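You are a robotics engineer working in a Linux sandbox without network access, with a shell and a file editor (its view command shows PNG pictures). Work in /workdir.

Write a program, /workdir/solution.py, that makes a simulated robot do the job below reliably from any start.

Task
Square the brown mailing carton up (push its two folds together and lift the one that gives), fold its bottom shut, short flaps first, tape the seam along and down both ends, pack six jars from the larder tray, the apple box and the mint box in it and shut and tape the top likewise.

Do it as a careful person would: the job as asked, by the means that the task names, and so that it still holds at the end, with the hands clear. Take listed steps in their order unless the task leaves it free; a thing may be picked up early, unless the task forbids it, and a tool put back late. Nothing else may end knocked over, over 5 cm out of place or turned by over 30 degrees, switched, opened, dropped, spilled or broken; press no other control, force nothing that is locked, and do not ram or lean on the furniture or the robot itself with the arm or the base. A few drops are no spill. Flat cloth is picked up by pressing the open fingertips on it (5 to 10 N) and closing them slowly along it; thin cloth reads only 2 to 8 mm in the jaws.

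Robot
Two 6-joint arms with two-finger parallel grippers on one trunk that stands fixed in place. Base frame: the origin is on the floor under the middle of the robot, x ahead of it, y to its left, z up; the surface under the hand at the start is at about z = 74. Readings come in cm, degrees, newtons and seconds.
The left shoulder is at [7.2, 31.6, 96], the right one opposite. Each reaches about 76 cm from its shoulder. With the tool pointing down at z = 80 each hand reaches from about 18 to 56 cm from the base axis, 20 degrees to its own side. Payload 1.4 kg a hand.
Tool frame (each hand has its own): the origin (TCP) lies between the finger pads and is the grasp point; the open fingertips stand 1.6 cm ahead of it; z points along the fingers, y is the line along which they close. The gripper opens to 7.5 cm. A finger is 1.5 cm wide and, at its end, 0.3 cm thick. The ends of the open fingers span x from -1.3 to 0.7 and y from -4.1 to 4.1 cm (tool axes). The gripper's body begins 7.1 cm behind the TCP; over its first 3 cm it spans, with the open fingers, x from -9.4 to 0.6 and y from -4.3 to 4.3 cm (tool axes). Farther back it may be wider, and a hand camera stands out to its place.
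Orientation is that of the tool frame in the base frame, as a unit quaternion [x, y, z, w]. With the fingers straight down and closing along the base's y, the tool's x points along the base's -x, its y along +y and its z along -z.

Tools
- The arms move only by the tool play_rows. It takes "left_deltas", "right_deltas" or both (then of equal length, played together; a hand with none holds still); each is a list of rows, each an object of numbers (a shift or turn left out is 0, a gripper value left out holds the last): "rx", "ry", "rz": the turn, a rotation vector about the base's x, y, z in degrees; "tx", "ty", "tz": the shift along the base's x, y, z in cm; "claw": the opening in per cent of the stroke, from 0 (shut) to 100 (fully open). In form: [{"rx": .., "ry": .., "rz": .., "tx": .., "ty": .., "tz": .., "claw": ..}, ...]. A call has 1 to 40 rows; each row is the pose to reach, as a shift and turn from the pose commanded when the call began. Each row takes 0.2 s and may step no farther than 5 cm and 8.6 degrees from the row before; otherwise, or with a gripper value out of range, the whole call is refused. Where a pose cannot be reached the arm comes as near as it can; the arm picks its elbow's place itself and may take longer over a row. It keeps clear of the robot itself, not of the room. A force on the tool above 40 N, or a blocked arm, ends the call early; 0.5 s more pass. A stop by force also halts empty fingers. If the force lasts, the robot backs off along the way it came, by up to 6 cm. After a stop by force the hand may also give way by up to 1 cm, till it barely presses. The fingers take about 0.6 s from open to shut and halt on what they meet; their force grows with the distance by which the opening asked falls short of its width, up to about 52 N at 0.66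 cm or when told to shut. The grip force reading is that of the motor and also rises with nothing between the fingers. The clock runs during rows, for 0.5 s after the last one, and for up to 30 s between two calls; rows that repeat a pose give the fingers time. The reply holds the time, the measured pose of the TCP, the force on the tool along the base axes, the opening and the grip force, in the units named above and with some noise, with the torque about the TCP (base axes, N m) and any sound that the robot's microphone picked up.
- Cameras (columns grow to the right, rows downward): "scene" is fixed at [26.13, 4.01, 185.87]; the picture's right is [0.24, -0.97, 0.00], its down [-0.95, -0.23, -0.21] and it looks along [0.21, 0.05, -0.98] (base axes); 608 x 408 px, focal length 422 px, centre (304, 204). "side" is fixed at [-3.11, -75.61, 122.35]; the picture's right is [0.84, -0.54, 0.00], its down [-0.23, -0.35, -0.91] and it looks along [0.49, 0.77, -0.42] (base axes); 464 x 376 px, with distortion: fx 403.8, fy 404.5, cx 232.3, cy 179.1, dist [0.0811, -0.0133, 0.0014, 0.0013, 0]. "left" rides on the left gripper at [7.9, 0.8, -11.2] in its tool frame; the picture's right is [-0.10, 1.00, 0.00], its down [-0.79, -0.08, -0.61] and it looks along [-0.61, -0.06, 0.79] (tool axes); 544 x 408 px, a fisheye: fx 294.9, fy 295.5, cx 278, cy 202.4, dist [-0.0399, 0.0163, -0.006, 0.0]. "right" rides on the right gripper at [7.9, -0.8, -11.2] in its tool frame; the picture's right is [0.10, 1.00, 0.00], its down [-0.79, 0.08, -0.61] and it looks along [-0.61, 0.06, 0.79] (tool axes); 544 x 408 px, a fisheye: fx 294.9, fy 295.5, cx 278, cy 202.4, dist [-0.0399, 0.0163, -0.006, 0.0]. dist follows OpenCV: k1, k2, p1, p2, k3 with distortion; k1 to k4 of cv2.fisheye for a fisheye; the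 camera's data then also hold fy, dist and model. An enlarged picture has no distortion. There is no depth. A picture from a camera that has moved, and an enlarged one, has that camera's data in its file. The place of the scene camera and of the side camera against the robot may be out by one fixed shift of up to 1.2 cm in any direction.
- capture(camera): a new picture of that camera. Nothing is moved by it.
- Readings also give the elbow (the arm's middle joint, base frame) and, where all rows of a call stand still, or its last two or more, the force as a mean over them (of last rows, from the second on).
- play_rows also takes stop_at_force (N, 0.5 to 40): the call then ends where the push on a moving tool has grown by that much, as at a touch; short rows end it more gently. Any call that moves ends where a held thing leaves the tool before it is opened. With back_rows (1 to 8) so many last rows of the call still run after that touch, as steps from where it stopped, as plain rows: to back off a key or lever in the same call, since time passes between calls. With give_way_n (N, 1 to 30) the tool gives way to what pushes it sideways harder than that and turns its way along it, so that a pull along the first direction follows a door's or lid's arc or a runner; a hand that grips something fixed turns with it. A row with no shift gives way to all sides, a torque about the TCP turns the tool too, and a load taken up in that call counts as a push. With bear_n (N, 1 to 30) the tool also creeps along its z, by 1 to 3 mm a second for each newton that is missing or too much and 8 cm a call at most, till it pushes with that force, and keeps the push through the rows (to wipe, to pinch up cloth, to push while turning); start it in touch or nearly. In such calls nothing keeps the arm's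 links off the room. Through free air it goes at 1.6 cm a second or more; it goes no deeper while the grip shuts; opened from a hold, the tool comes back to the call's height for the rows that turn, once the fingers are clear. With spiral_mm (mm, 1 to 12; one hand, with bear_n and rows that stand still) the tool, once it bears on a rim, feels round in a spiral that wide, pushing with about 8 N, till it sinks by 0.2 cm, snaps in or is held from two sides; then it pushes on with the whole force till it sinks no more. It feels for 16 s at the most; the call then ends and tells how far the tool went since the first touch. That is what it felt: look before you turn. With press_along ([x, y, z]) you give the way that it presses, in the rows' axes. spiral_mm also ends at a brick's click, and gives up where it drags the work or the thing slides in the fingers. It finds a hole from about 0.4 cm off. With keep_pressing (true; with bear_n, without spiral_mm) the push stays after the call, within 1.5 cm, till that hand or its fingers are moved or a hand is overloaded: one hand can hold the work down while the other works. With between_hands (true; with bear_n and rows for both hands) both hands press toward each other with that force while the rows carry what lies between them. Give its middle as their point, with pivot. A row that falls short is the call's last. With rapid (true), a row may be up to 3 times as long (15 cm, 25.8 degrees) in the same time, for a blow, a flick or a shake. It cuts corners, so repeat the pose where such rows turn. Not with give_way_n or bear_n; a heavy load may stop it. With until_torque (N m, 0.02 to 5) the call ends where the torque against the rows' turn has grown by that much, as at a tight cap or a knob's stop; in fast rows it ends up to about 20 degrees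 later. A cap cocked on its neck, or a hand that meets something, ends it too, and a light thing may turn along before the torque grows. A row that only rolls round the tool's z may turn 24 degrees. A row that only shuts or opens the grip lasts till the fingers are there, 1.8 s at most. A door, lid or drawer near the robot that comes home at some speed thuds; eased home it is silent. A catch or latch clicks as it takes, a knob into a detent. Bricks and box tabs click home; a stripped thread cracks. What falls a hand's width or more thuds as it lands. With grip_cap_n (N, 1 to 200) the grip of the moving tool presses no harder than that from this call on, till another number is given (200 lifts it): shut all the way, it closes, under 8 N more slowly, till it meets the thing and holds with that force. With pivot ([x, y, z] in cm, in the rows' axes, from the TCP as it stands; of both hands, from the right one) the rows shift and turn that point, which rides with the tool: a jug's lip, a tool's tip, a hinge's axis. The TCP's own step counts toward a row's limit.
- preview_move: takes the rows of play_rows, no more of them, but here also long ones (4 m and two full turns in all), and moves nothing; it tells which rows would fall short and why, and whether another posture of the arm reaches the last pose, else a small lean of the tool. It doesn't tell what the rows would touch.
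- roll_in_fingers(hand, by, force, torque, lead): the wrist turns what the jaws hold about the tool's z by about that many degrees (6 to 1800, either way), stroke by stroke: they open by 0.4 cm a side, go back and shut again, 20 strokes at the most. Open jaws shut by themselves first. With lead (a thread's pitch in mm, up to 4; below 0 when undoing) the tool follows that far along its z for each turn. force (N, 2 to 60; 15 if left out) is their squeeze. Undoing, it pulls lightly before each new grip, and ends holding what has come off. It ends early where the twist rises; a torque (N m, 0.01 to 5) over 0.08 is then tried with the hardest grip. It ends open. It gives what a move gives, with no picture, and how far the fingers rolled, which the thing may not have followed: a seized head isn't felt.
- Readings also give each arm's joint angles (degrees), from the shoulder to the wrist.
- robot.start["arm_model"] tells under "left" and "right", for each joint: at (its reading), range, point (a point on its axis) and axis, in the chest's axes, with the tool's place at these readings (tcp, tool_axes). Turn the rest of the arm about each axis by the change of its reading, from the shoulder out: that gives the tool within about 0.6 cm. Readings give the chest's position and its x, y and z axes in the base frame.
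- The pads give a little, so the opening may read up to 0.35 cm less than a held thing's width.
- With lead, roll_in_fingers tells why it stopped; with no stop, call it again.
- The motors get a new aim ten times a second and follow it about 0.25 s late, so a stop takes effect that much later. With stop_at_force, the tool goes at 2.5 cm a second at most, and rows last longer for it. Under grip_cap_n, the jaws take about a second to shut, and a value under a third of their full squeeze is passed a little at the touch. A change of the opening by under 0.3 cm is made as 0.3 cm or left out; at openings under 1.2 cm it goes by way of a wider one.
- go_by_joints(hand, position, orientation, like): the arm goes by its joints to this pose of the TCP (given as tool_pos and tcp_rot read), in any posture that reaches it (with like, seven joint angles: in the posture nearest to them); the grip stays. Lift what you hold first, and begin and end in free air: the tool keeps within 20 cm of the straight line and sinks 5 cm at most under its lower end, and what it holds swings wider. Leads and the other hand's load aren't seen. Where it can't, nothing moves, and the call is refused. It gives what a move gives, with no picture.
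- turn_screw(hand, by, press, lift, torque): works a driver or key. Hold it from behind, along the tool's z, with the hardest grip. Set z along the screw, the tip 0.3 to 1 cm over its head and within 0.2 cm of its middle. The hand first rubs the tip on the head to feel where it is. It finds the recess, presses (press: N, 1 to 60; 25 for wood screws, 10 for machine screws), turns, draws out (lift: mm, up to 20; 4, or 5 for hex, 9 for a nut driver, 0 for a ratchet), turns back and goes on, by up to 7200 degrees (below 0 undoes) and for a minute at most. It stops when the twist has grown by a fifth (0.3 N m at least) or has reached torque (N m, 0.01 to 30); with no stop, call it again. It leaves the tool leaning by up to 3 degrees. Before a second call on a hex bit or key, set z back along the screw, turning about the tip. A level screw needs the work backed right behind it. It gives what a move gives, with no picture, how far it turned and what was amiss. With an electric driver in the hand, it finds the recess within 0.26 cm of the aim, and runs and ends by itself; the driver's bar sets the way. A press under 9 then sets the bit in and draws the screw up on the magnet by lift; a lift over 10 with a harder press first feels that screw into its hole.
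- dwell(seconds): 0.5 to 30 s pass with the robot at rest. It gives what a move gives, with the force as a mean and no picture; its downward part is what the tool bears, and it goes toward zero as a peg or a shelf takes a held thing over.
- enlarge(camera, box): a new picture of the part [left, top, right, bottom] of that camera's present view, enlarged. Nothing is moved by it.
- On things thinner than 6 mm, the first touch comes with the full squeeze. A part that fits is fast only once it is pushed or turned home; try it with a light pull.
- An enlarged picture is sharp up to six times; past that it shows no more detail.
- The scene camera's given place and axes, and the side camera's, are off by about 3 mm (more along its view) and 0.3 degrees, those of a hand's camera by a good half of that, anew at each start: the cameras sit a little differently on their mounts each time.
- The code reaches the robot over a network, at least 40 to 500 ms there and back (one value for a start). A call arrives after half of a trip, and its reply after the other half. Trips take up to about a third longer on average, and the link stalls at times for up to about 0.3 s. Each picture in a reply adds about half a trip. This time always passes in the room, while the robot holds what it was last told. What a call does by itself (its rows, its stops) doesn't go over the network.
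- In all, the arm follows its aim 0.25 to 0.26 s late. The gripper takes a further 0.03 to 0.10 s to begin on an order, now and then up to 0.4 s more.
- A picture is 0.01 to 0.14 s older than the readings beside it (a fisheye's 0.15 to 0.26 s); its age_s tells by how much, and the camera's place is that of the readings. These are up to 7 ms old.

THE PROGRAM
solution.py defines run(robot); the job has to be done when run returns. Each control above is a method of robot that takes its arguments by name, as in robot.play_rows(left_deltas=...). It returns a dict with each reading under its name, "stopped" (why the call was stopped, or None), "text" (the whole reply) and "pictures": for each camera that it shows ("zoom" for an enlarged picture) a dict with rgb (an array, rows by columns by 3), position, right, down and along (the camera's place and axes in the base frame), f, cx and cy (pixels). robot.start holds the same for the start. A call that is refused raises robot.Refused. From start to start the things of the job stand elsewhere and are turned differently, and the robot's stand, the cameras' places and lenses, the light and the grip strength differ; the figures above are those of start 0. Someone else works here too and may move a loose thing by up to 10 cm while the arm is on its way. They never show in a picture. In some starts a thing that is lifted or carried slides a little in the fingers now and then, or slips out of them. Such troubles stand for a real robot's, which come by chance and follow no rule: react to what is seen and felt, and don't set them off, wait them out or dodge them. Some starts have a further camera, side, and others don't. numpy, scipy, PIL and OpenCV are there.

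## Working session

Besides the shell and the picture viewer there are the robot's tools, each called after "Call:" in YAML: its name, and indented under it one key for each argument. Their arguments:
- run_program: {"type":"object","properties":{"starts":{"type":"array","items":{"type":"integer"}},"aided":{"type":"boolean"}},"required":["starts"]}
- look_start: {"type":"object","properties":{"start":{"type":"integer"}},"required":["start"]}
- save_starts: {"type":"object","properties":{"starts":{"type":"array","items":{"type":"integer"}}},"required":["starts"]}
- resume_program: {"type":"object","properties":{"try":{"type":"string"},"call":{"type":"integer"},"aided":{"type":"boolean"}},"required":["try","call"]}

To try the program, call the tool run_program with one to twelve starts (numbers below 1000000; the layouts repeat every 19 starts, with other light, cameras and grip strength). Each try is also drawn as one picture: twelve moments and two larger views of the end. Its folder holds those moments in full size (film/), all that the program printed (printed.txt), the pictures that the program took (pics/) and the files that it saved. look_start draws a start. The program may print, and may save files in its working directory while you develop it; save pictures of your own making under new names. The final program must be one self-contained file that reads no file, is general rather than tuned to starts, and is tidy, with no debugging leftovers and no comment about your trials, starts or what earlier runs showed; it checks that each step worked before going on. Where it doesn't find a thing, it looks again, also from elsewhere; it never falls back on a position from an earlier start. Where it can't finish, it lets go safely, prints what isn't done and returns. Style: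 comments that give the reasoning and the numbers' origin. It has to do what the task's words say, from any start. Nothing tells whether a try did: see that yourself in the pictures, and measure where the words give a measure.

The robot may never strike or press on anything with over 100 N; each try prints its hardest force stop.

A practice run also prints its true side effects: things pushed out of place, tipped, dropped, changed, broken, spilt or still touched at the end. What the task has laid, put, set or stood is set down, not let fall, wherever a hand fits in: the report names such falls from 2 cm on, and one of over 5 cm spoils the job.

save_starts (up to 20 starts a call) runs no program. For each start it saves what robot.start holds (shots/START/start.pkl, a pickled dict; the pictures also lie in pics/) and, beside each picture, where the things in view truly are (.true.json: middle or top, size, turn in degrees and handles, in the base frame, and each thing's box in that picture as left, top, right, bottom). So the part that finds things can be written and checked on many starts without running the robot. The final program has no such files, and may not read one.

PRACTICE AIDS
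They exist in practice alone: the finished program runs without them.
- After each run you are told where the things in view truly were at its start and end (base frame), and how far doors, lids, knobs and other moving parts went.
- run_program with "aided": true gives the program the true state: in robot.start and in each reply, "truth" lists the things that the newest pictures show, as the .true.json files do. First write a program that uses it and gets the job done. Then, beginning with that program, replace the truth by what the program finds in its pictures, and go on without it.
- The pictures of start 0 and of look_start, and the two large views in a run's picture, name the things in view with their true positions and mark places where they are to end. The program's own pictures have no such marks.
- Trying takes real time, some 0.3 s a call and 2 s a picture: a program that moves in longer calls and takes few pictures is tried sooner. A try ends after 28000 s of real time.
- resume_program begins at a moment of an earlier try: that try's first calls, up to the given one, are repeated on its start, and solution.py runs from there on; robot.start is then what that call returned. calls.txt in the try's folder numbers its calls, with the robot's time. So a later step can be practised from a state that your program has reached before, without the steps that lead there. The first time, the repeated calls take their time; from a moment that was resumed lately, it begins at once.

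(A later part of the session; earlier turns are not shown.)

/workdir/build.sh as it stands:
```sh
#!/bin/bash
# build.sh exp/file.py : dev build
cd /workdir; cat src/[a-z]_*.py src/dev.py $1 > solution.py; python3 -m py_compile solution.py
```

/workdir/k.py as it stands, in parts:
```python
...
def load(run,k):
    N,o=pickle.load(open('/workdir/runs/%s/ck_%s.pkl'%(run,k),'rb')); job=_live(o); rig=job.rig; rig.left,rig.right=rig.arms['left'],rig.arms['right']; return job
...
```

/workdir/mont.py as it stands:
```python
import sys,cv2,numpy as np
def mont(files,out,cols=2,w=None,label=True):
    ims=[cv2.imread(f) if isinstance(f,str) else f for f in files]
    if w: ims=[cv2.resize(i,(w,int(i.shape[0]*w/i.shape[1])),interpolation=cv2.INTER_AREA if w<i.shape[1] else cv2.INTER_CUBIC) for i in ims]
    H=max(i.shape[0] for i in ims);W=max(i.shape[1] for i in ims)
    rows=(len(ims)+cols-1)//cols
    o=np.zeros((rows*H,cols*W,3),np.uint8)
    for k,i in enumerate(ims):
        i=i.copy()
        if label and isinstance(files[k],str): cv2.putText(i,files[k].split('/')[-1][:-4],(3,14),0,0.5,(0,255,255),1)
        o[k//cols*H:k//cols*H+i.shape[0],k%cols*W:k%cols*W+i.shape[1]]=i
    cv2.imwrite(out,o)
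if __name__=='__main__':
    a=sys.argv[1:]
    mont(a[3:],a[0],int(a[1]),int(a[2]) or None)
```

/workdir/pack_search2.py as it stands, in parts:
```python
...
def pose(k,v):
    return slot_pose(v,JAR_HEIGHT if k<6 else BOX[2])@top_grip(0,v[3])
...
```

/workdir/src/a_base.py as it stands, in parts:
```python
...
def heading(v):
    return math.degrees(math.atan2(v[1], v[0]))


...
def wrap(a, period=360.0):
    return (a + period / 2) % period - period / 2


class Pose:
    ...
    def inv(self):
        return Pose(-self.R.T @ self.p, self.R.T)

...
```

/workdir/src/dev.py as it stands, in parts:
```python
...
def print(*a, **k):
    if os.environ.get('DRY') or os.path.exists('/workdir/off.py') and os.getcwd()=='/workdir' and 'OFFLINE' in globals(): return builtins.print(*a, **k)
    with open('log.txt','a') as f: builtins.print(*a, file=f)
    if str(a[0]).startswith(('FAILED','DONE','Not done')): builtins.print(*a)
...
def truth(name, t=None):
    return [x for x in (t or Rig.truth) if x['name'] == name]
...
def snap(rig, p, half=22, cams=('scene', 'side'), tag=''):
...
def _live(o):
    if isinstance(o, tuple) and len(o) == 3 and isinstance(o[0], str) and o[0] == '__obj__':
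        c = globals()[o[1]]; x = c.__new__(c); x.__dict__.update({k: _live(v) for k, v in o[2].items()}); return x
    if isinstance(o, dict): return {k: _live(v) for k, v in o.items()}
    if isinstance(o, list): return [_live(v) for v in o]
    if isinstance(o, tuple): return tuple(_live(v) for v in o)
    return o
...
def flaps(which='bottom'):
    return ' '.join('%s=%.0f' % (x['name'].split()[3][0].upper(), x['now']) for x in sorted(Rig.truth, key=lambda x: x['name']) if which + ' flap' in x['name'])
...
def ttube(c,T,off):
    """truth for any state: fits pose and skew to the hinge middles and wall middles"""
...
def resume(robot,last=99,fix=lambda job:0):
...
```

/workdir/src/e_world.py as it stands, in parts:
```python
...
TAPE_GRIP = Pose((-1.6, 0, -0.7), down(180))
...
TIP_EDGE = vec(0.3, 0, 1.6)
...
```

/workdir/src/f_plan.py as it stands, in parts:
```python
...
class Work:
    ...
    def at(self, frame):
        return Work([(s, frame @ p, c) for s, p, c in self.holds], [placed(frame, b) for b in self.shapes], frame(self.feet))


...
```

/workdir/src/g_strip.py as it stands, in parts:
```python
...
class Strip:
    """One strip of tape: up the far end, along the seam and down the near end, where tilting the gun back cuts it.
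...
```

```bash
cd /workdir && cat src/e_world.py
```

```text
# ------------------------------------------------------- things and their holds

HOVER = 7.0       # the height over a grip from which a thing is looked at, and to which it is lifted
UPRIGHT, ON_SIDE, ON_FACE, UPSIDE_DOWN = np.eye(3), rot(EY, 90), rot(EX, 90), rot(EX, 180)


def claw_for(gap):
    return 100 * min(gap, STROKE) / STROKE


def backed_off(hold, distance):
    """A hold left straight upward; but along the fingers where one of them lies under what they grip."""
    return hold.shifted(distance * (EZ if abs(hold.R[2, 1]) < 0.25 else -hold.R[:, 2]))


def top_grip(yaw, lean):
    """The pads on the upper 1.8 cm of a jar or box; the hand leans toward its camera."""
    return tip_at(vec(0, 0, -0.7), down(yaw, -lean), vec(-0.3, 0, 0.5))


class Thing:
    """A loose thing. Its kind has a shape (balls), a weight (N) that acts at its middle, and its rests, the proper one first.

    home is where it was first taken from; a fallen one has yet to be found, in whatever rest.
    slack is how far it can slide down between the fingers and still be held.
    """
    squeeze, slack = 200, 1.75

    def __init__(self, name, pose=None):
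        self.name, self.pose, self.home, self.fallen = name, pose, None, False

    @property
    def centre(self):
        return self.pose(self.middle)

    @property
    def rest(self):
        return max(self.rests, key=lambda r: r.pose.R[2] @ self.pose.R[2])

    def shape(self, pose=None):
        return placed(pose or self.pose, self.balls)

    def distance(self, balls):
        return Balls(self.shape()).distance(balls)

    def grips(self):
        """By its top while it stands; else across its middle, at a slant that lets the hand stand it up."""
        if self.rest is self.rests[0]:
            return [top_grip(yaw, -lean) for lean in range(0, 71, 10) for yaw in self.yaws]
        return [tip_at(self.middle, down(yaw, s * lean), vec(-0.3, 0, 0.7))
                for lean in (40, 55, 30, 70, 90, 110, 125, 145, 170) for s in (1, -1) for yaw in self.yaws]


class Jar(Thing):
    weight, middle, tall, yaws = 1.5, vec(0, 0, -JAR_HEIGHT / 2), JAR_HEIGHT, range(0, 360, 30)
    balls = np.vstack([ring(vec(0, 0, z), JAR_RADIUS - 0.8, 8, 0.8) for z in (-0.8, -5.8)] + [chain((0, 0, -2.5), (0, 0, -4.1), JAR_RADIUS)])
    whole = [(0.7, ("gold", "red", "label"), JAR_SOLIDS), (0.3, ("gold",), LID_SOLIDS)]
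    rests = [Rest(UPRIGHT, middle, JAR_HEIGHT / 2, [(1, ("gold",), LID_SOLIDS)], (0, 0, 0), 2.1, 0, 0.4),
             Rest(ON_SIDE, middle, JAR_RADIUS, whole, middle, 2.1, 360, 0.3),
             Rest(UPSIDE_DOWN, middle, JAR_HEIGHT / 2, whole, middle, 2.1, 0, 0.3)]

    def jaws(self, grip):
        """Its width between the fingers in this grip."""
        return 2 * JAR_RADIUS


class Box(Thing):
    weight, middle, tall, yaws = 0.5, vec(0, 0, -BOX[2] / 2), BOX[2], range(0, 360, 90)
    balls = np.column_stack([brick(BOX * (-0.5, -0.5, -1) + 0.7, BOX * (0.5, 0.5, 0) - 0.7), np.full(27, 0.85)])
    squeeze = 12      # light card is spoilt by a hard grip

    def __init__(self, name, colour):
        Thing.__init__(self, name)
        whole = [(1, (colour, "label"), BOX_SOLIDS)]
        # The label sits nearer to the top, which tells the ends of a lying box apart.
        self.rests = [Rest(UPRIGHT, self.middle, BOX[2] / 2, whole, (0, 0, 0), 1.5, 180, 0.28),
                      Rest(ON_FACE, self.middle, BOX[1] / 2, whole + [(-0.1, (colour,), LABEL_SOLIDS)], self.middle, 1.5, 360, 0.3),
                      Rest(ON_SIDE, self.middle, BOX[0] / 2, whole, self.middle, 1.5, 180, 0.3)]

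    def jaws(self, grip):
        return BOX[0] if abs(grip.R[0, 1]) > 0.7 else BOX[1]


class Gun(Thing):
    weight, middle, slack = 3.7, vec(4, 1.5, 0), 4.3
    balls = np.vstack([ring(HUB + z * EZ, 4.0, 14, 1.35) for z in (-1.5, 1.3)] + [
        chain((-12, 0, 0), (0, 0, 0), 1.3), chain(ROLLER - 1.7 * EZ, ROLLER + 1.7 * EZ, ROLLER_RADIUS),
        chain((15.5, 0, -2), (15.5, 0, 2), 0.9), chain((16, -3, -2.2), (1, -2, -2.2), 0.7),
        chain((15.5, 0, -2.2), (9, 2, -2.2), 0.7), chain((-1, -0.8, -2.2), (-1, 3, -2.2), 0.7)])
    rests = [Rest(UPRIGHT, middle, GUN_Z, [(1, ("red",), GUN_SOLIDS)], HUB + 2.5 * EZ, 3.3, 360, 0.42),
             Askew(ON_ROLL[0])]

    @property
    def rest(self):
        return self.rests[int(self.pose.R[2, 2] < LYING_FLAT)]

    def jaws(self, grip):
        return 5.2 if grip.p[0] > 0 else 2.2

    def grips(self):
        """A fallen gun is taken across its roll and plate, or by its handle from any side."""
        if self.rest is self.rests[0]:
            return HANDLE_GRIPS
        grips = [Pose(HUB + 3.7 * level(np.clip(way, -150, -60)) - 0.2 * EZ, tool_axes(-level(way), level(way + camera)))
                 for way in sorted(range(-180, 30, 15), key=lambda w: abs(w + 90)) for camera in (90, -90)]
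        grips += [Pose((x, 0, 0), rot(EX, face + roll) @ down(yaw, lean)) @ Pose(0.5 * EZ)
                  for roll in (0, 20, -20) for x in (-3.6, -6) for face in (0, 90, 180, 270)
                  for yaw, lean in ((0, 25), (0, 45), (0, 10), (180, 0), (180, 25), (180, -25))]
        return [g for g in grips if (self.pose @ g).R[2, 2] < -0.3 and all(
            self.distance(placed(backed_off(self.pose @ g, back), hand_shape(min(self.jaws(g) + 3, STROKE)))) > gap
            for back, gap in ((0, 0.5), (3, 0.5), (HOVER, 2)))]


# Only with the camera over the roll can the arm reach all the poses of taping; where the gun lies at first,
# it can only be reached with the camera toward the handle's end.
TAPE_GRIP = Pose((-1.6, 0, -0.7), down(180))
HANDLE_GRIPS = [Pose((-3.4, 0, z), rot(EX, roll) @ down(0, lean)) for roll in (0, 20, -20) for z in (-0.7, 0.2)
                for lean in (25, 12, 38, 50)] + [TAPE_GRIP] + [Pose((-3.4, 0, -0.7), down(180, lean)) for lean in (15, 30)]


def tilted(gun, angle):
    """The gun that lies flat at this pose, raised over the rim of its roll and the end of its handle."""
    rim = HUB + ROLL_RADIUS * level(110.6) - GUN_Z * EZ
    return gun @ Pose(-0.5 * EZ * (angle > 0)).turned(level(20.6), -angle, rim)


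# The carton's frame lies under its middle, z toward the flaps that are worked on, x toward the left arm.
# The flaps are named by the way they face; FIRST and SECOND are the long ones in the order of folding.
NEAR, FAR, FIRST, SECOND = range(4)
FACING = (EX, -EX, -EY, EY)
HALF_LONG, HALF_WIDE, HINGE_TO_EDGE = (LONG + CARD) / 2, (WIDE + CARD) / 2, 7.6
# Height of the long flaps' hinges with the carton on its open flaps, and on its shut bottom; the short ones' lie 0.4 lower.
ON_FLAPS, ON_BOTTOM, FLOOR = 17.2, 9.8, 0.75


def flap_frame(flap, height, angle):
    """At the middle of a flap's hinge: x out of its outer face, z toward its free edge. Upright is 0 degrees, shut 90."""
    out, short = FACING[flap], flap in (NEAR, FAR)
    along = np.cross(EZ, out)
    hinge = out * (HALF_LONG if short else HALF_WIDE) + (height - 0.4 * short) * EZ
    return Pose(hinge, np.column_stack([out, along, EZ])).turned(along, -angle)


def on_flap(flap, height, angle, radius, shift=0.0):
    return flap_frame(flap, height, angle)(CARD / 2, 0, radius) + shift


class Carton:
    """The opened carton; skew is the angle by which its walls are out of square."""

    def __init__(self, pose, height, angles=(0, 0, 0, 0), skew=0.0, taped=False):
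        self.pose, self.height, self.angles, self.skew, self.taped = pose, height, list(angles), skew, taped

    @property
    def lying(self):
        return self.pose.R[2, 2] < 0.5

    @property
    def middle(self):
        return self.pose(0, 0, self.height - DEEP / 2)

    def changed(self, pose=None, skew=None, flap=None, angle=None):
        angles = [angle if k == flap else a for k, a in enumerate(self.angles)]
        return Carton(pose or self.pose, self.height, angles, self.skew if skew is None else skew, self.taped)

    def released(self):
        """With neither hand nor tape on them, flaps spring back to some 55 degrees; a long one keeps the short ones down."""
        angles = [a if k < FIRST and self.angles[FIRST] > 30 else min(a, 55) for k, a in enumerate(self.angles)]
        return Carton(self.pose, self.height, angles, self.skew)

    def panels(self):
        """The four walls and the four flaps, each as its frame (see flap_frame), half width and length."""
        sin, cos = level(self.skew)[1::-1]
        along, across = WIDE / 2 * sin, WIDE / 2 * (1 - cos)
        sheared = [Pose(across * EY).turned(EZ, self.skew, LONG / 2 * FACING[k] + across * EY) for k in (NEAR, FAR)]
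        sheared += [Pose((along, 2 * across, 0)), Pose((-along, 0, 0))]
        walls = [(k, 180, ((WIDE, LONG)[k >= FIRST] + CARD * cos) / 2, self.height - 0.4 * (k < FIRST)) for k in range(4)]
        flaps = [(k, a, (7.2, LONG / 2)[k >= FIRST], HINGE_TO_EDGE) for k, a in enumerate(self.angles)]
        return [(self.pose @ sheared[k] @ flap_frame(k, self.height, a), half, length) for k, a, half, length in walls + flaps]

    def distance(self, balls):
        return min(Block(frame @ Pose((0, 0, length / 2)), (CARD, 2 * half, length)).distance(balls) for frame, half, length in self.panels())


# Squaring, in the flat carton's frame. The lower long wall stays on the bench; the short wall to its right swings up.
LEFT_STOP, RIGHT_LIFT = vec(-0.3, -0.3, 1.6), vec(-0.3, -STROKE / 2, 1.6)
SWING_Y = FLAT_LONG / 2 - LONG
FLAT = 2        # degrees at which the short walls of the flat carton stand


def drag(side):
    """Shut fingertips on top of the flat carton; leaning, they reach further."""
    return tip_at(vec(-2, 11 * hand_sign(side), 1.0), down(0, 20, -30 * hand_sign(side)))


def left_stop(apart=0.0, rise=0.0):
    """The shut left fingers stand on the bench at the left fold, leaning out so that the wall can rise past them."""
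    return tip_at(vec(-2, FLAT_LONG / 2 + apart, 0.33 + rise), rot(EX, -30) @ down(), LEFT_STOP)


def right_lift(angle, apart=0.0, rise=0.0):
    """The outer right finger's inner face on the right fold, with the short wall raised to this angle."""
    fold = vec(-2, SWING_Y, 0.23 + rise) + rot(EX, -angle) @ vec(0, -WIDE, 0) - apart * EY
    return tip_at(fold, rot(EX, 14 + angle / 6) @ down(), RIGHT_LIFT)


def right_straddle(angle, lean=12, drop=1.45):
    """The right hand astride the upper right corner: one finger beside the short wall, the other on top of the carton."""
    a = math.radians(angle)
    corner = vec(-2, SWING_Y - WIDE * math.cos(a), 0.7 + WIDE * math.sin(a))
    point = corner + vec(0, drop / math.tan(a) - CARD / math.sin(a), -drop)
    return tip_at(point, rot(EY, -22) @ rot(EX, lean) @ down(), RIGHT_LIFT)


def tube(flat, angle):
    """The carton that lay flat there, its bottom flaps toward the robot, with its short walls raised to this angle."""
    middle = vec(FLAT_WIDE / 2, SWING_Y + LONG / 2 - WIDE / 2 * math.cos(math.radians(angle)), WIDE / 2 + CARD)
    return Carton(flat @ Pose(middle, np.column_stack([EY, -EZ, -EX])), ON_FLAPS, skew=angle - 90)


SLANTS = (42, 36, 48, 30, 54)


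def flap_hold(height, slant, bend):
    """The left hand on the upper long flap. It comes in at a slant and bends the flap out, as a level wrist is out of reach."""
    hold = Pose((0.5, -HALF_WIDE, height + 5.9), tool_axes(rot(EY, slant) @ -EZ, EX))
    return hold.turned(EX, bend, vec(0, -HALF_WIDE, height))


def raising(carton, goal, slant):
    """The left hand's way from the carton as it lies or stands to where it is to stand; the carton keeps 2 cm above the bench."""
    tall, start = carton.height + HINGE_TO_EDGE, carton.pose
    middle, hull = vec(0, 0, tall / 2), brick((-11, -7.85, 0), (11, 7.85, tall))
    turn, path = wrap(heading(goal.R[:, 0]) - heading(start.R[:, 0])), []
    for t in np.linspace(0, 1, 13):
        R = rot(EZ, t * turn) @ start.R @ rot(EX, 90 * t * carton.lying)
        pose = tip_at((1 - t) * start(middle) + t * goal(middle), R, middle)
        pose = pose.shifted((TABLE + 2 * min(1, 8 * t) - pose(hull)[:, 2].min()) * EZ)
        path.append(pose @ flap_hold(carton.height, slant, (18 - 8 * t) * carton.lying))
    return path


# Folding, in the carton's frame. The empty carton weighs 1 N and a flap resists with 3 to 4 N, so every
# push on a flap has to point mostly downward, or the carton slides or tips.
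TIP_EDGE = vec(0.3, 0, 1.6)
FORK_X = {FIRST: 8.2, SECOND: 6.5}


def short_fold(flap, height, angle):
    """The nearly level backs of the shut right fingers on a short flap's edge; late in the fold, their tips on its face."""
    R = rot(EX, -14 if flap == FAR else -8) @ down(heading(-FACING[flap]), -30)
    up_the_back = np.interp(angle, [0, 45, 65, 75], [3, 2.4, 2, 0])
    point = on_flap(flap, height, angle, np.interp(angle, [65, 75], [HINGE_TO_EDGE, 5.6]), -0.5 * EY)
    return tip_at(point, R, vec(-0.5, 0, 1.6) + up_the_back * vec(-0.69, 0, -0.72))


def bar(height, rise):
    """The right hand laid on its back: fingertips and heel, 11 cm apart, hold both short flaps down."""
    return tip_at(vec(5.8, 2.8, height - 0.22 + rise), rot(EX, -2 * max(rise - 2, 0)) @ down(180, -35), vec(-0.5, 0, 1.6))


def fork(flap, height, angle, wider=0.0):
    """The left hand astride a long flap, and its opening. The outer pad bears on the edge, where it does not slip,
    and the inner fingertip keeps it there; then the hand stands up and opens, so that both tips end on the lid."""
    out = FACING[flap]
    axis = np.cross(out, EZ)
    if flap == FIRST:
        gap = np.interp(angle, [0, 10, 20, 30, 40, 52, 62, 72, 82, 90], [3.1, 2.25, 1.65, 1.2, 0.8, 0.8, 1.7, 2.6, 3.1, 3.3])
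    else:
        gap = np.interp(angle, [0, 20, 40, 52, 62, 72, 90], [3.6, 2.6, 2.0, 2.0, 3.4, 4.8, 4.8])
    roll = np.interp(angle, [0, 52, 62, 72, 82, 90], [50, 50, 44, 22, 8, 0])
    R = rot(axis, roll) @ down(180, 58)
    depth = np.interp(angle, [0, 40, 60, 80], [1.8, 1.6, 1.6, 1.9])
    point = on_flap(flap, height, angle, HINGE_TO_EDGE, FORK_X[flap] * EX) - depth * rot(axis, max(angle, roll)) @ EZ
    return tip_at(point, R, vec(0.5, np.sign(out @ R[:, 1]) * (gap + wider) / 2, 1.6)), gap + wider


def pin(height):
    """The shut right fingers on the first long flap."""
    return tip_at(on_flap(FIRST, height, 90, 5.8, -2 * EX), down(-90, 18), TIP_EDGE)


def corner_holds(height):
    """The left fingers on the lid's near corner. The hand leans far out, so that the forearm passes beside the gun's handle;
    the fingers stay side by side, since the edge of one that lies flat on the lid digs into it."""
    return [tip_at(vec(9.3, -6.3, height + 0.25), rot(level(90 + toward), -lean) @ down(toward + roll), TIP_EDGE)
            for lean, toward, roll in ((55, 140, 30), (60, 140, 15), (64, 130, 15))]


# The roller's way round the near corner (x, height over the lid, the gun's pitch), clear of the corner itself.
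ROUND_CORNER = ((10.3, 1.5, 38), (12.2, 1.5, 44), (13.1, 0.6, 48), (13.1, -1.3, 50))


def gun_at(height, x, z, pitch, y=0.0):
    """The gun in the carton's frame, by its roller's place over the lid; at no pitch it hangs straight down."""
    R = rot(EY, pitch) @ np.column_stack([-EZ, -EX, EY])
    return tip_at(vec(x, y, height + 0.25 + z), R, ROLLER)


# Where the standing carton's end walls are pinched to lay it down: level with its weight, and 4 cm beside it.
PINCH = vec(0, 4, 10.8)
PINCH_TIPS = dict(left=vec(-0.5, 0, 1.6), right=vec(0.6, 0, 1.6))
PINCH_LYING = PINCH[1] + HALF_WIDE + CARD / 2       # its height when the carton lies
PINCH_CLEAR = 17.5                                  # and when the carton's farthest corner swings 1.5 cm over the bench
BEFORE_PINCH = Pose(-EY)                            # where it stands beforehand, seen from the spot where it is laid down


def lid_drag(side):
    """Shut fingertips near opposite corners of the taped carton, where they have the most leverage to turn it."""
    s = hand_sign(side)
    return tip_at(vec(9 * s, -5.5 * s, ON_FLAPS + 0.25), down(-130 - 15 * s, 36))


def pinch(side, axis, apart=0.0):
    """One corner of a shut hand's tips on an end wall, so that the carton can swing round the axis frame's x."""
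    R = down(160, 60) @ rot(EZ, -90) if side == "left" else down(-40, 55) @ rot(EZ, 65)
    return axis @ tip_at((HALF_LONG + CARD / 2 + apart) * hand_sign(side) * EX, R, PINCH_TIPS[side])


def beside_pinch(side, axis):
    pose = pinch(side, axis, 2)
    return pose.shifted(3 * EZ - 5 * pose.R[:, 2])


def laid_down(spot):
    """The taped carton as it lies with its pinched places over this spot, its open flaps toward the robot."""
    return Carton(spot @ Pose((0, PINCH[2] - ON_BOTTOM - HINGE_TO_EDGE, HALF_WIDE + CARD / 2), np.column_stack([EX, -EZ, EY])), ON_BOTTOM)


# Places in the carton for six jars and then the boxes: x, y, the hand's heading, its lean toward the camera, and the offset
# at which it comes down. They are the outcome of a numerical search for the widest gap, 0.9 cm, that hand and load keep
# on their way down from the flaps and from what is packed before.
Slot = collections.namedtuple("Slot", "x y yaw lean dx dy")
SLOTS = [Slot(*s) for s in (
    (4.3, 4.7, 279, 2, -0.8, -1.2), (7.9, 0.3, 169, 3, -0.6, -0.7), (4.3, -4.4, 133, 10, -1.5, 0.7), (0.9, -0.1, 186, 0, -1.5, 0),
    (-2.0, -4.7, 90, 3, -2.9, 0.9), (-1.5, 4.7, 274, 3, -2.9, -0.9), (-7.7, -2.6, 363, 23, 0.5, 2.0), (-7.2, 4.0, 309, 5, 0.2, -0.6))]


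def slot_pose(slot, tall):
    return Pose((slot.x, slot.y, FLOOR + tall), rot(EZ, slot.yaw))
```

```bash
cd /workdir && cp exp/x.py exp/probe_begin.py && cat > exp/x.py <<'EOF'
class Stop(Exception): pass
_go=Strip.go
def _go2(self,*stops,**k):
    r=_go(self,*stops,**k); rig=self.rig
    arm=rig.right; g=self.frame.inv()@arm.at@TAPE_GRIP.inv(); t=truth('red tape gun')
    print('   gx',g.R[:,0].round(2),'gz',g.R[:,2].round(2),'F',(self.frame.R.T@arm.force).round(0),'FL',(self.frame.R.T@rig.left.force).round(0),'L',self.frame.inv()(rig.left.at(TIP_EDGE)).round(1),flaps('top'))
    if self.stop[:2] in ((-10.2,1.2),(-3,1.2),(-10.2,1.7)):
        snap(rig,self.frame(-8,0,11),12,cams=('scene','side','right','left'))
        t,ang,bad=ttube(JOB[0].carton,None,JOB[0].off)
        if t: print('true carton in frame',(self.frame.inv()@t.pose).p,wrap(heading(t.pose.R[:,0])-heading(self.frame.R[:,0])),ang)
    if self.stop[:2]==(-3,1.2): raise Stop()
    return r
Strip.go=_go2
JOB=[0]
def run(robot): resume(robot,17,lambda job: JOB.__setitem__(0,job))
EOF
./build.sh exp/x.py; ls runs/073_start200/pics | head -5; ls runs/073_start202/pics | head -5; ls runs/073_start207/pics | head -5
```

```text
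000_left.json
000_left.png
000_right.json
000_right.png
000_scene.json
000_left.json
000_left.png
000_right.json
000_right.png
000_scene.json
000_left.json
000_left.png
000_right.json
000_right.png
000_scene.json
```

```bash
cd /workdir && for s in 200 201 202 203 204 205 206 207; do echo -n "$s: "; ls runs/073_start$s/pics | grep -c "000_side.png"; done; grep -n "" runs/073_start200/calls.txt | sed -n 445,450p | cut -c1-150
```

```text
200: 1
201: 1
202: 1
203: 1
204: 1
205: 1
206: 1
207: 1
445:445 1055.7 s play_rows
446:446 1057.6 s play_rows
447:447 1059.1 s dwell
448:448 1065.1 s play_rows
449:449 1065.7 s capture
450:450 1067.5 s play_rows
```

Call:
resume_program:
  try: "073_start200"
  call: 447
  aided: true

```text
start 200: the program ran to its end; ended at 1106 s after 27 calls; force stops 0; side effects: pc carton back top is still touched; pc carton front top is still touched; pc gun is still touched; picture: runs/074_start200/film.png
truly, at the start (base frame, cm): brown mailing carton middle [37.1, 5.1, 74.2], turned -98.0 degrees; jar middle [36.6, 27.3, 77.7], turned -90.0 degrees; brown mailing carton inside top [32.9, 5.7, 81.8], turned -98.0 degrees; jar middle [52.4, 35.7, 77.7], turned -90.0 degrees; jar middle [36.6, 35.7, 77.7], turned -99.0 degrees; jar middle [52.4, 27.3, 77.7], turned -81.0 degrees; jar middle [44.5, 35.7, 77.7], turned -81.0 degrees; jar middle [44.5, 27.3, 77.7], turned -99.0 degrees; apple box middle [38.1, -44.0, 77.6], turned -94.0 degrees; mint box middle [54.6, -44.8, 77.6], turned -81.0 degrees; brown mailing carton back bottom flap middle [26.4, -8.5, 75.1], turned to 0.0 degrees (shut 90.0, open 0.0); brown mailing carton right bottom flap middle [26.3, -12.0, 74.4], turned to -0.0 degrees (shut 90.0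, open 0.0); brown mailing carton back wall middle [34.9, -9.7, 75.1], turned to 178.0 degrees (shut 90.0, open 0.0); brown mailing carton right wall middle [34.4, -13.2, 74.4], turned to 2.0 degrees (shut 90.0, open 0.0); brown mailing carton front bottom flap middle [28.5, 6.4, 74.2], turned to 0.0 degrees (shut 90.0, open 0.0); brown mailing carton left bottom flap middle [29.4, 9.8, 74.8], turned to 0.0 degrees (shut 90.0, open 0.0)
truly, at the end (base frame, cm): brown mailing carton middle [44.6, 2.9, 79.0], turned -47.0 degrees; jar middle [32.8, -2.2, 78.0], turned -41.0 degrees; brown mailing carton inside top [39.0, -2.3, 74.8], turned -47.0 degrees; jar middle [33.0, 2.8, 78.0], turned -148.0 degrees; jar middle [39.5, 2.6, 78.0], turned -171.0 degrees; jar middle [38.0, -2.2, 77.6], turned -139.0 degrees; jar middle [43.3, -1.3, 77.9], turned 97.0 degrees; jar middle [36.6, -6.9, 77.8], turned 14.0 degrees; apple box middle [46.2, -6.3, 78.3], turned -43.0 degrees; mint box middle [41.3, -10.5, 78.3], turned -97.0 degrees; brown mailing carton left top flap middle [34.3, 2.9, 83.4], turned to 90.0 degrees (shut 90.0, open 0.0); red tape gun middle [44.4, -7.9, 100.6], turned -38.0 degrees; brown mailing carton left wall middle [31.5, 5.6, 79.0], turned to 87.4 degrees (shut 90.0, open 0.0); brown mailing carton back top flap middle [36.6, -5.4, 84.3], turned to 83.1 degrees (shut 90.0, open 0.0); brown mailing carton front top flap middle [41.8, 0.3, 83.8], turned to 90.3 degrees (shut 90.0, open 0.0); brown mailing carton left bottom flap middle [34.3, 2.9, 74.5], turned to 89.7 degrees (shut 90.0, open 0.0)
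truly, parts that move: brown mailing carton back bottom flap turns from 90 (shut) to 0 (open) degrees: 0 at the start, -11.6 to 90.4 on the way, 90 at the end; brown mailing carton right bottom flap turns from 90 (shut) to 0 (open) degrees: -0 at the start, -0 to 106 on the way, 89.7 at the end; brown mailing carton back wall turns from 90 (shut) to 0 (open) degrees: 178 at the start, 45 to 178 on the way, 92.6 at the end; brown mailing carton right wall turns from 90 (shut) to 0 (open) degrees: 2 at the start, 2 to 135 on the way, 87.4 at the end; brown mailing carton front bottom flap turns from 90 (shut) to 0 (open) degrees: 0 at the start, -0.6 to 90.3 on the way, 90 at the end; brown mailing carton left bottom flap turns from 90 (shut) to 0 (open) degrees: 0 at the start, 0 to 99.9 on the way, 89.7 at the end; brown mailing carton back top flap turns from 90 (shut) to 0 (open) degrees: 0 at the start, 0 to 83.1 on the way, 83.1 at the end; brown mailing carton left top flap turns from 90 (shut) to 0 (open) degrees: 0 at the start, 0 to 97.2 on the way, 90 at the end
FAILED crash Stop()
```

```bash
cd /workdir && cat runs/074_start200/log.txt | cut -c1-330 | tail -32; ls runs/074_start200/s*; python3 mont.py v.png 2 700 runs/074_start200/s04_* runs/074_start200/s05_* runs/074_start200/s06_* runs/074_start200/s07_*
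```

```text
true carton in frame [0.52 0.91 0.  ] -0.4186954069351714 [90.0, None, 90.3, 83.0]
[470] 1103s roller (-3, 1.2) [ 0.59  0.23 -0.31]
   gx [-0.1  -0.02 -0.99] gz [ 0.    1.   -0.02] F [-0. -1.  3.] FL [-6.  7. 17.] L [6.7 2.4 9.6] B=83 F=90 L=90
[474] T : C [44.6, 2.9, 79.0] yaw -47 tilt 90; backT=83; frontT=90; leftB=90; leftT=90; leftW=87; red tape gun [44.4, -7.9, 100.6] yaw -38 tilt 91
true carton in frame [0.52 0.91 0.  ] -0.4186954069351714 [90.0, None, 90.3, 83.1]
Traceback (most recent call last):
  File "solution.py", line 2963, in resume
    run,k=find_ck(robot); return stages(robot,k+1,last,run,fix)
                                 ~~~~~~^^^^^^^^^^^^^^^^^^^^^^^^
  File "solution.py", line 2936, in stages
    try: job.persist(steps[k][1])
         ~~~~~~~~~~~^^^^^^^^^^^^^
  File "solution.py", line 2664, in persist
    step()
    ~~~~^^
  File "solution.py", line 2518, in tape
    self.lay_strip()
    ~~~~~~~~~~~~~~^^
  File "solution.py", line 2492, in lay_strip
    whole = strip.begin()
  File "solution.py", line 1707, in begin
    return self.lay((-3, 1.2, 5, 0.5, -8))
           ~~~~~~~~^^^^^^^^^^^^^^^^^^^^^^^
  File "solution.py", line 1685, in lay
    self.go(*stops)
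    ~~~~~~~^^^^^^^^
  File "solution.py", line 2978, in _go2
    if self.stop[:2]==(-3,1.2): raise Stop()
                                ^^^^^^^^^^^^
<run_path>.Stop

FAILED crash Stop()
runs/074_start200/s00__scene.png
runs/074_start200/s01__side.png
runs/074_start200/s02__right.png
runs/074_start200/s03__left.png
runs/074_start200/s04__scene.png
runs/074_start200/s05__side.png
runs/074_start200/s06__right.png
runs/074_start200/s07__left.png
runs/074_start200/s08__scene.png
runs/074_start200/s09__side.png
runs/074_start200/s10__right.png
runs/074_start200/s11__left.png
runs/074_start200/see455.pkl
runs/074_start200/see455.png
runs/074_start200/solution.py
runs/074_start200/states.pkl
```

View /workdir/v.png

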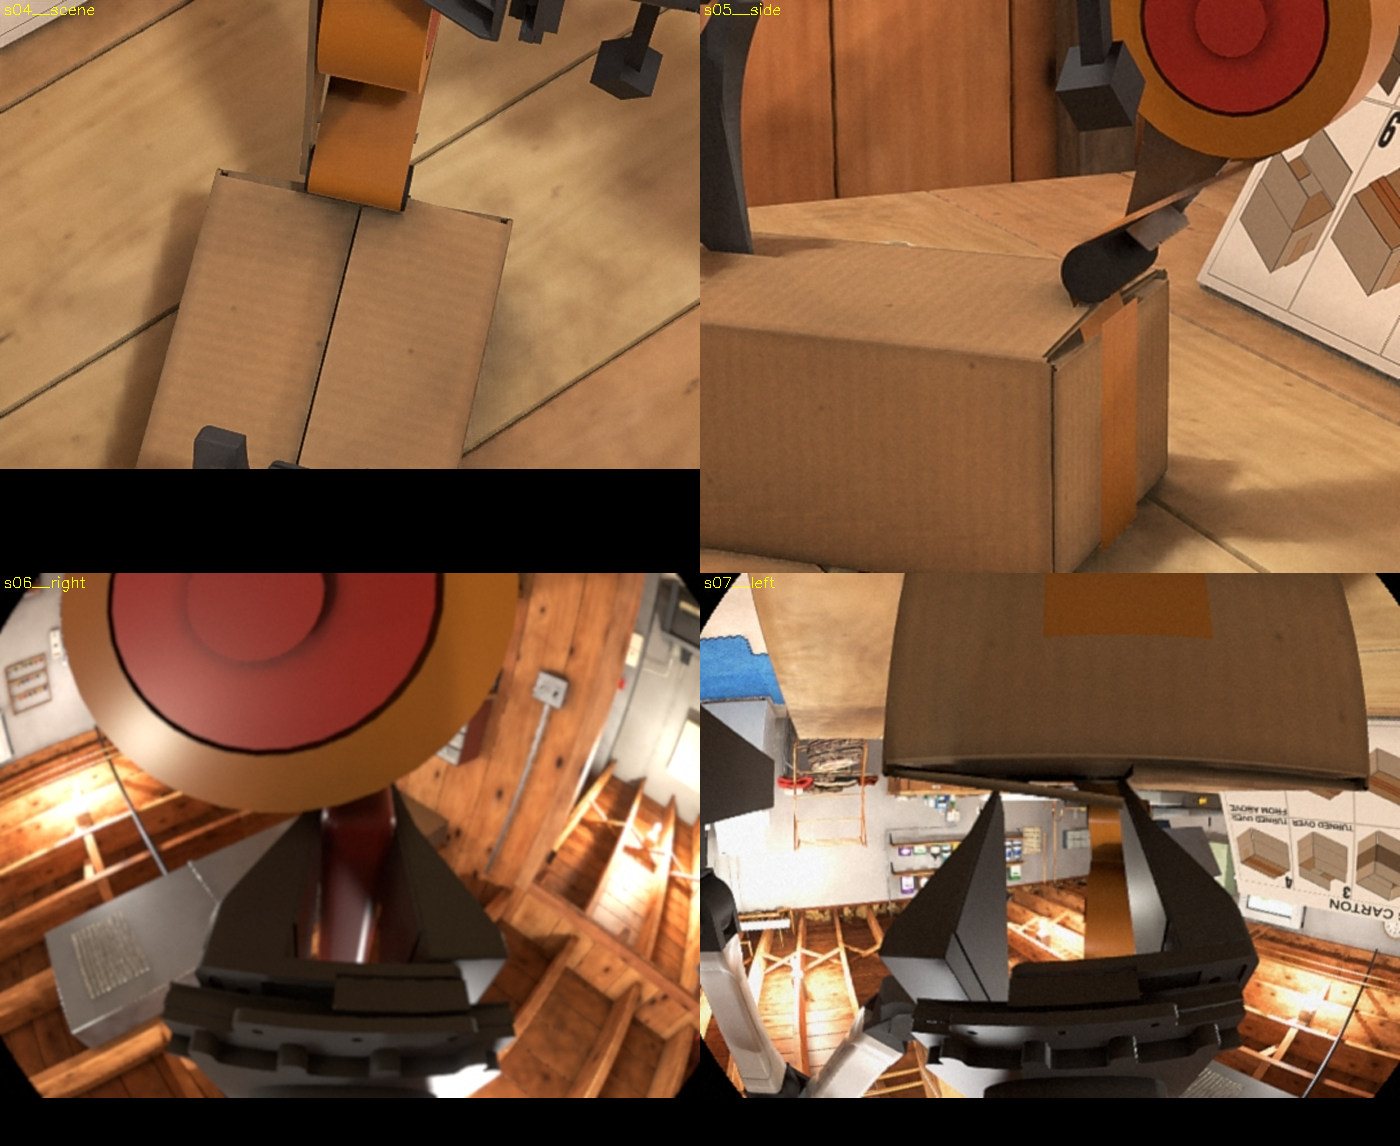

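```bash
cd /workdir && cat > lat.py <<'EOF'
exec(open('off.py').read())
import sys,glob,re
for d in sorted(sum([glob.glob('runs/%s_*'%r) for r in sys.argv[1:]],[])):
    try: L=open(d+'/log.txt').read()
    except: continue
    calls={int(m[1]):m[2] for m in re.finditer(r'\[(\d+)\] \d+s level second (\S+)',L)}
    o=[]
    with open(d+'/states.pkl','rb') as f:
        while True:
            try: n,arms,T=pickle.load(f)
            except EOFError: break
            if n in calls:
                a=_live(arms)['left']; y=a.aim.R[:,1]; e=a.at(TIP_EDGE)-a.aim(TIP_EDGE)
                o.append('%d %s y %.1f z %.1f roll %.0f'%(n,'B' if a.aim.p[2]>88 else 'T',e@y,e[2],np.degrees(np.arcsin(a.at.R[2,1]))))
    print(d[5:],' | '.join(o))
EOF
OMP_NUM_THREADS=1 python3 lat.py 060 061 062 063 064 065 073
```

```text
060_start41 
060_start42 
060_start43 
060_start58 
060_start65 
060_start66 
064_start41 145 B y 0.3 z -0.4 roll 0 | 440 T y -0.0 z -0.3 roll 0
064_start42 
064_start43 147 B y -0.1 z -0.8 roll -0 | 182 B y -0.2 z -0.8 roll -0 | 218 B y 0.2 z -0.8 roll -0 | 252 B y -0.0 z -0.7 roll -0 | 286 B y 0.1 z -0.7 roll -0
064_start58 147 B y 0.2 z -0.7 roll 0
064_start65 141 B y -0.4 z -0.4 roll -2
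064_start66 166 B y -0.0 z -0.6 roll -0
065_start42 140 B y -0.1 z -0.7 roll -0
065_start43 145 B y -0.3 z -0.7 roll -0 | 433 T y -0.3 z -0.5 roll -1 | 463 T y -0.1 z -0.5 roll -0 | 492 T y -0.2 z -0.6 roll -0 | 521 T y -0.2 z -0.5 roll -0 | 550 T y -0.1 z -0.5 roll -0
065_start58 148 B y -0.0 z -0.7 roll 0 | 470 T y -0.0 z -0.5 roll 0
065_start60 164 B y -0.2 z -0.6 roll 0 | 496 T y 0.1 z -0.5 roll 0
065_start61 158 B y -0.2 z -0.8 roll -0
065_start65 141 B y -0.6 z -0.5 roll -1 | 395 T y -0.5 z -0.3 roll -2
065_start66 166 B y -0.1 z -0.7 roll -0 | 477 T y -0.1 z -0.6 roll -0
065_start68 148 B y -0.1 z -0.9 roll 0 | 416 T y -0.0 z -0.8 roll 0
073_start200 153 B y -0.1 z -0.8 roll 0 | 446 T y -2.9 z -0.5 roll -6 | 485 T y -0.2 z -0.8 roll 0
073_start201 147 B y -0.1 z -1.1 roll 0 | 432 T y 0.2 z -0.8 roll 0
073_start202 154 B y -0.3 z -0.5 roll -0 | 407 T y -3.1 z -0.3 roll -7 | 446 T y -0.3 z -0.4 roll -1
073_start203 142 B y -0.1 z -0.8 roll -1 | 411 T y -0.3 z -0.7 roll -1
073_start204 146 B y -0.6 z -1.1 roll -1 | 182 B y -1.6 z -1.4 roll -6
073_start205 165 B y 0.0 z -0.6 roll -0 | 459 T y 0.3 z -0.4 roll -0
073_start206 141 B y 0.1 z -0.6 roll 0 | 394 T y -0.1 z -0.5 roll -0
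073_start207 162 B y -0.3 z -0.4 roll -1 | 415 T y -3.3 z -0.2 roll -8 | 457 T y -0.2 z -0.4 roll -1
```

```bash
cd /workdir && cat off.py | head -50; cat src/e_xfit.py; sed -n '/===== 3/,/===== 6/p' runs/073_start204/log.txt | cut -c1-150
```

```text
import glob,pickle
OFFLINE=1
for f in sorted(glob.glob('/workdir/src/[a-z]_*.py'))+['/workdir/src/dev.py']: exec(open(f).read())
np.set_printoptions(precision=2, suppress=True, linewidth=200)
def mkview(d):
    v=View.__new__(View); v.__dict__.update(d); v.pose=Pose(*d['pose']); return v
def save(name, v):
    cv2.imwrite(name, cv2.cvtColor(v.rgb if isinstance(v, View) else v, cv2.COLOR_RGB2BGR))
def loadpic(path):
    import json
    d=json.load(open(path+'.json')); d['rgb']=cv2.cvtColor(cv2.imread(path+'.png'),cv2.COLOR_BGR2RGB); return View(d)
def ortho(v,z,x0,x1,y0,y1,res):
    X,Y=np.meshgrid(np.arange(x1,x0,-res),np.arange(y1,y0,-res),indexing='ij')
    P=np.stack([X,Y,np.full_like(X,z)],-1)
    px=v.pixel(P).astype(np.float32)
    ok=(((P-v.pose.p)@v.pose.R)[...,2]>1)&(px[...,0]>=0)&(px[...,1]>=0)&(px[...,0]<v.rgb.shape[1]-1)&(px[...,1]<v.rgb.shape[0]-1)
    return cv2.remap(v.rgb,px[...,0],px[...,1],cv2.INTER_LINEAR)*ok[...,None].astype(np.uint8),ok
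def mkbench(d):
    b=BenchMap.__new__(BenchMap); b.__dict__.update(d); b.pose=Pose(*d['pose']); b.points=grid(Pose((0,0,TABLE)),b.XS,b.YS,b.RES); return b
def benches():
    import json
    for f in sorted(glob.glob('/workdir/runs/005*/data.pkl'))+sorted(glob.glob('/workdir/runs/004*/data.pkl')):
        s=int(f.split('start')[1].split('/')[0]); D=pickle.load(open(f,'rb'))
        b=mkbench(D['map']) if 'map' in D else BenchMap([mkview(t) for t in D['tiles']])
        yield s,b,json.load(open(f'/workdir/shots/{s%19}/pics/000_scene.true.json'))['things']
def loadsee(path):
    D=pickle.load(open(path+'.pkl','rb')); v=View.__new__(View); v.__dict__.update(_live(D['view'])); v.rgb=cv2.imread(path+'.png')[...,::-1].copy()
    return v,{k:_live(x) for k,x in D.items() if k!='view'}
def drawballs(v,img,balls,col):
    m=np.zeros(img.shape[:2],np.uint8)
    for b in balls: cv2.circle(m,tuple(int(round(c*8)) for c in v.pixel(b[:3])),int(8*b[3]*cm_in_pixels(v,b[:3])),1,-1,shift=3)
    cv2.drawContours(img,cv2.findContours(m,cv2.RETR_LIST,cv2.CHAIN_APPROX_NONE)[0],-1,col,1)


# ----------------------------------------------------------- seeing the carton

class EdgeMap:
    """The straight edges of a picture, as vectors at twice their direction, so that an edge's two senses are one."""

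    def __init__(self, view, hidden):
        self.view = view
        colours = log_colours(view.rgb)
        colours = 2 * colours - colours.mean(-1, keepdims=True)     # card and wood differ more in tint than in brightness
        # The flutes make a cut edge a row of dashes some 9 pixels apart, so steps are averaged over more than that length.
        y, x = np.mgrid[-16:17, -16:17].astype(np.float32)
        field, total = 0, 0
        for angle in np.arange(12) * math.pi / 12:
            along, across = x * math.cos(angle) + y * math.sin(angle), y * math.cos(angle) - x * math.sin(angle)
            kernel = across * np.exp(-0.5 * ((along / 6.5) ** 2 + (across / 0.75) ** 2))
            energy = blur((cv2.filter2D(colours, -1, kernel / (kernel * across).sum()) ** 2).mean(-1), 1.0)
            field, total = field + energy[..., None] * np.float32([math.cos(2 * angle), math.sin(2 * angle)]), total + energy
        size, shown = np.sqrt(total) + 1e-6, (~hidden).astype(np.float32)
        field *= (shown / (size * (size + 0.01)))[..., None]
        # Taking off the wider neighbourhood leaves nothing of the wood's grain.
        self.fine, self.coarse = (np.dstack([(blur(field, a) - blur(field, b)) * gain * shown[..., None], shown])
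                                  for a, b, gain in ((1.0, 6.0, 1.6), (2.5, 10.0, 2.0)))

    def score(self, points, ways, weights, shifts=np.zeros(3), coarse=False):
        """The length of edge (cm) found at these points, less a fifth of what is in view; one for each shift."""
        step = self.view.pixel(points + 0.1 * ways) - self.view.pixel(points)
        u, v = step.T / (np.linalg.norm(step, axis=1) + 1e-9)
        wanted = np.column_stack([u * u - v * v, 2 * u * v, np.full(len(u), -0.2)]) * weights[:, None]
        found = pick(self.coarse if coarse else self.fine, self.view.pixel(points + shifts[..., None, :]))
        return (found * wanted).sum((-1, -2))


def carton_lines(carton, panels):
    """The carton's edges as (start, end, plainness, panel); an unbent crease hardly shows."""
    for k, (frame, half, length) in enumerate(panels):
        if k < 4:
            # A wall's frame is that of a flap folded down inside, so its x points inward.
            across = [(-0.1, length, 1.0)] + [(-0.2, DEEP - 0.8 * (k < FIRST), 0.3)] * (carton.height == ON_FLAPS)
        else:
            across = [(0.1, 0, np.interp(abs(carton.angles[k - 4]), [10, 40], [0.3, 1]))]
            across += [(0, length - TAPE_WIDTH / 2, 0.4) if carton.taped and k - 4 >= FIRST else (0, length, 1.0)]
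        for x, z, weight in across:
            yield frame(x, -half, z), frame(x, half, z), weight, k
        for y in (-half, half):
            yield frame(0, y, 0), frame(0, y, length), 1.0, k


def carton_edges(carton, eye):
    """Points along the edges that the carton does not itself hide from the eye, their directions and weights (cm as seen)."""
    panels, rows = carton.panels(), []
    for a, b, weight, k in carton_lines(carton, panels):
        size = np.linalg.norm(np.cross(b - a, unit(a + b - 2 * eye)))
        n = math.ceil(size / 0.8)
        rows.append(np.column_stack([a + np.outer((np.arange(n) + 0.5) / n, b - a), np.tile([*unit(b - a), weight * size / n, k], (n, 1))]))
    rows = np.vstack(rows)
    for k, (frame, half, length) in enumerate(panels):
        p, e = frame.inv()(rows[:, :3]), frame.inv()(eye)
        t = p[:, 0] / (p[:, 0] - e[0] + 1e-9)
        hit = np.abs(p + t[:, None] * (e - p) - (0, 0, length / 2))
        rows = rows[(rows[:, 7] == k) | (np.abs(p[:, 0]) < 0.22) | (t < 0) | (hit[:, 1] > half + 0.1) | (hit[:, 2] > length / 2 + 0.1)]
    points, ways, weights = rows[:, :3], rows[:, 3:6], rows[:, 6]

    # Edges that fall together in the picture share one edge's worth.
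    sight = points - eye
    sight /= np.linalg.norm(sight, axis=1, keepdims=True)
    normal = np.cross(sight, ways)
    normal /= np.linalg.norm(normal, axis=1, keepdims=True) + 1e-9
    seen = sight * np.linalg.norm(points.mean(0) - eye)
    i, j = spatial.cKDTree(seen).query_pairs(1.0, output_type="ndarray").T
    apart = seen[i] - seen[j]
    aside = (apart * normal[i]).sum(1)
    along = np.sqrt(np.maximum((apart ** 2).sum(1) - aside ** 2, 0))
    alike = np.maximum(1 - along / 0.8, 0) * np.exp(-(aside / 0.45) ** 2) * (normal[i] * normal[j]).sum(1) ** 8
    crowd = weights + np.bincount(i, alike * weights[j], len(rows)) + np.bincount(j, alike * weights[i], len(rows))
    return points, ways, weights / np.maximum(crowd / 0.8, 1)


Fit = collections.namedtuple("Fit", "score share carton")


def fit_carton(edges, guess, reach, turn, flaps=(), skews=()):
    """The carton within reach cm and turn degrees of the guess that the edges bear out best, with the length and
    the share of its edges that are found. The named flaps may have any angle, and the walls any of the skews."""
    eye, middle = edges.view.pose.p, guess.middle

    def doubt(c):
        """In cm of edge: what it takes to believe in a change."""
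        return (3 * min(np.linalg.norm(c.middle - middle) / 4, 1) + 3 * min(c.pose.gap(guess.pose)[1] / 12, 1)
                + 0.05 * abs(c.skew - guess.skew) + 0.08 * np.minimum(np.abs(np.subtract(c.angles, guess.angles)), 60).sum())

    def score(c):
        return edges.score(*carton_edges(c, eye)) - doubt(c)

    def slide(c, coarse):
        points, ways, weights = carton_edges(c, eye)

        def moved_score(pose):
            move = pose @ Pose(-middle)
            return edges.score(move(points), ways @ move.R.T, weights, coarse=coarse) - doubt(c.changed(move @ c.pose))

        return c.changed(climb(moved_score, Pose(middle), 0.3 if coarse else 0.15)[0] @ Pose(-middle) @ c.pose)

    def bend(c):
        for flap in flaps:
            c = max((c.changed(flap=flap, angle=a) for a in [c.angles[flap], *range(-24, 109, 4)]), key=score)
        # Of a lying carton mostly the upper wall shows, so that keeps its place.
        shifts = [WIDE / 2 * (level(c.skew) - level(s))[1] * c.lying for s in skews]
        return max([c] + [c.changed(c.pose @ Pose(d * EX), s) for d, s in zip(shifts, skews)], key=score)

    span = np.arange(-reach, reach + 0.01, 0.5)
    shifts = np.stack(np.meshgrid(span, span, [0.0]), -1).reshape(-1, 3)
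    trials = []
    for yaw in np.arange(-turn, turn + 0.01, 2.5):
        pose = guess.pose.turned(EZ, yaw, middle)
        scores = edges.score(*(a[::2] for a in carton_edges(guess.changed(pose), eye)), shifts, True)
        trials += [(scores[k], pose.shifted(shifts[k])) for k in np.argsort(-scores)[:8]]
    starts = [guess.pose]
    for _, pose in sorted(trials, key=lambda t: -t[0]):
        if len(starts) < 4 and all(pose.gap(p)[0] > 1.1 or pose.gap(p)[1] > 4 for p in starts[1:]):
            starts.append(pose)
    fits = sorted((slide(slide(guess.changed(pose), True), False) for pose in starts), key=score)
    found = max((slide(bend(c), False) for c in fits[-2:]), key=score)
    points, ways, weights = carton_edges(found, eye)
    in_view = weights @ pick(edges.fine, edges.view.pixel(points))[:, 2]
    length = edges.score(points, ways, weights)
    return Fit(length, length / (in_view + 5), found)
===== 3 square the carton up call 56 t 97
[59] 106s C L at (47.6 11.0 91) moved [ 0.2  0.  -0. ] 1 s 18/0.15 A [0, 0, 0, 0] sk -88 
[66] 116s C L at (44.5 3.1 103) moved [ 0.   0.  -0.1] 3 s 19/0.16 A [0, 0, 0, 0] sk -88 
[69] 124s C L at (44.6 2.9 102) moved [-0.2  0.  -0. ] -0 s 25/0.16 A [0, 0, 0, 0] sk -88 
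[80] 141s shrunk {'left': np.float64(-0.5867434883363245), 'right': np.float64(-0.05787271013667805)} 36.1 0.96
[85] 149s C L at (42.9 9.7 100) moved [-0.5  0.   0.2] -2 s 17/0.20 A [0, 0, 0, 0] sk 0 
[95] 179s C L at (43.0 8.2 102) moved [-1.6  0.   0.1] 1 s 23/0.20 A [0, 0, 0, 0] sk -10 
CHECKPOINT 3 call 96 time 185.5
===== 4 stand it bottom up call 96 t 186
[98] 192s C L at (43.0 8.1 102) moved [-0.  0.  0.] -0 s 26/0.23 A [0, 0, 0, 0] sk -10 
[106] 217s C S at (40.6 -9.0 126) moved [-1.2  0.1  0. ] 0 s 14/0.09 A [0, 0, 0, 0] sk -6 
CHECKPOINT 4 call 107 time 223.3
===== 5 fold the bottom shut call 107 t 223
[109] 229s C S at (40.8 -9.2 126) moved [-0.3 -0.   0. ] 0 s 6/0.06 A [0, 0, 0, 0] sk -6 
[113] 241s C S at (40.3 -8.3 125) moved [ 1.1 -0.2  0. ] -2 s 10/0.11 A [0, 64, 0, 0] sk -6 
  [114] LIMIT right room -0.8 at row 25/29 [ 33.68   0.96 105.98] [29. 27. 63. 89. 59. 81.]
[115] 250s C S at (40.3 -8.1 125) moved [ 0.1 -0.1  0. ] 0 s 9/0.11 A [0, 64, 0, 0] sk -6 
[119] 262s C S at (41.6 -9.2 127) moved [-1.6 -0.4  0. ] 2 s 10/0.10 A [60, 64, 0, 0] sk -6 
[121] 266s C S at (41.2 -9.2 124) moved [0.2 0.3 0. ] -3 s 12/0.11 A [60, 64, 0, 0] sk -6 
[125] 276s C S at (41.0 -8.8 124) moved [ 0.5 -0.   0. ] -0 s 12/0.14 A [95, 95, 0, 0] sk -6 
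  [128] play_rows STOPPED: stopped in row 12 (left hand): the held thing left the tool; the commanded pose is now the
[130] 286s C S at (40.7 -8.9 124) moved [0.1 0.3 0. ] 0 s 13/0.22 A [95, 95, 52, 0] sk -6 
[133] 295s C S at (41.2 -9.4 127) moved [-0.7 -0.2  0. ] 3 s 14/0.20 A [90, 90, 90, 0] sk -6 
[135] 299s level first -0.19
[139] 304s C S at (41.4 -9.1 128) moved [ 0.1 -0.3  0. ] 1 s 11/0.27 A [90, 90, 90, 0] sk -6 
[143] 313s C S at (42.4 -8.4 127) moved [-0.  -1.3  0. ] -0 s 13/0.32 A [90, 90, 90, 36] sk -6 
[146] 320s level second -1.15
CHECKPOINT 5 call 147 time 321.6
===== 6 tape the bottom call 147 t 322
```

```bash
cd /workdir && python3 mont.py v.png 3 520 runs/073_start204/see155.png runs/073_start204/see174.png runs/073_start204/see176.png runs/073_start204/see177.png runs/073_start204/see190.png runs/073_start204/see211.png
```

```text
(no output)
```

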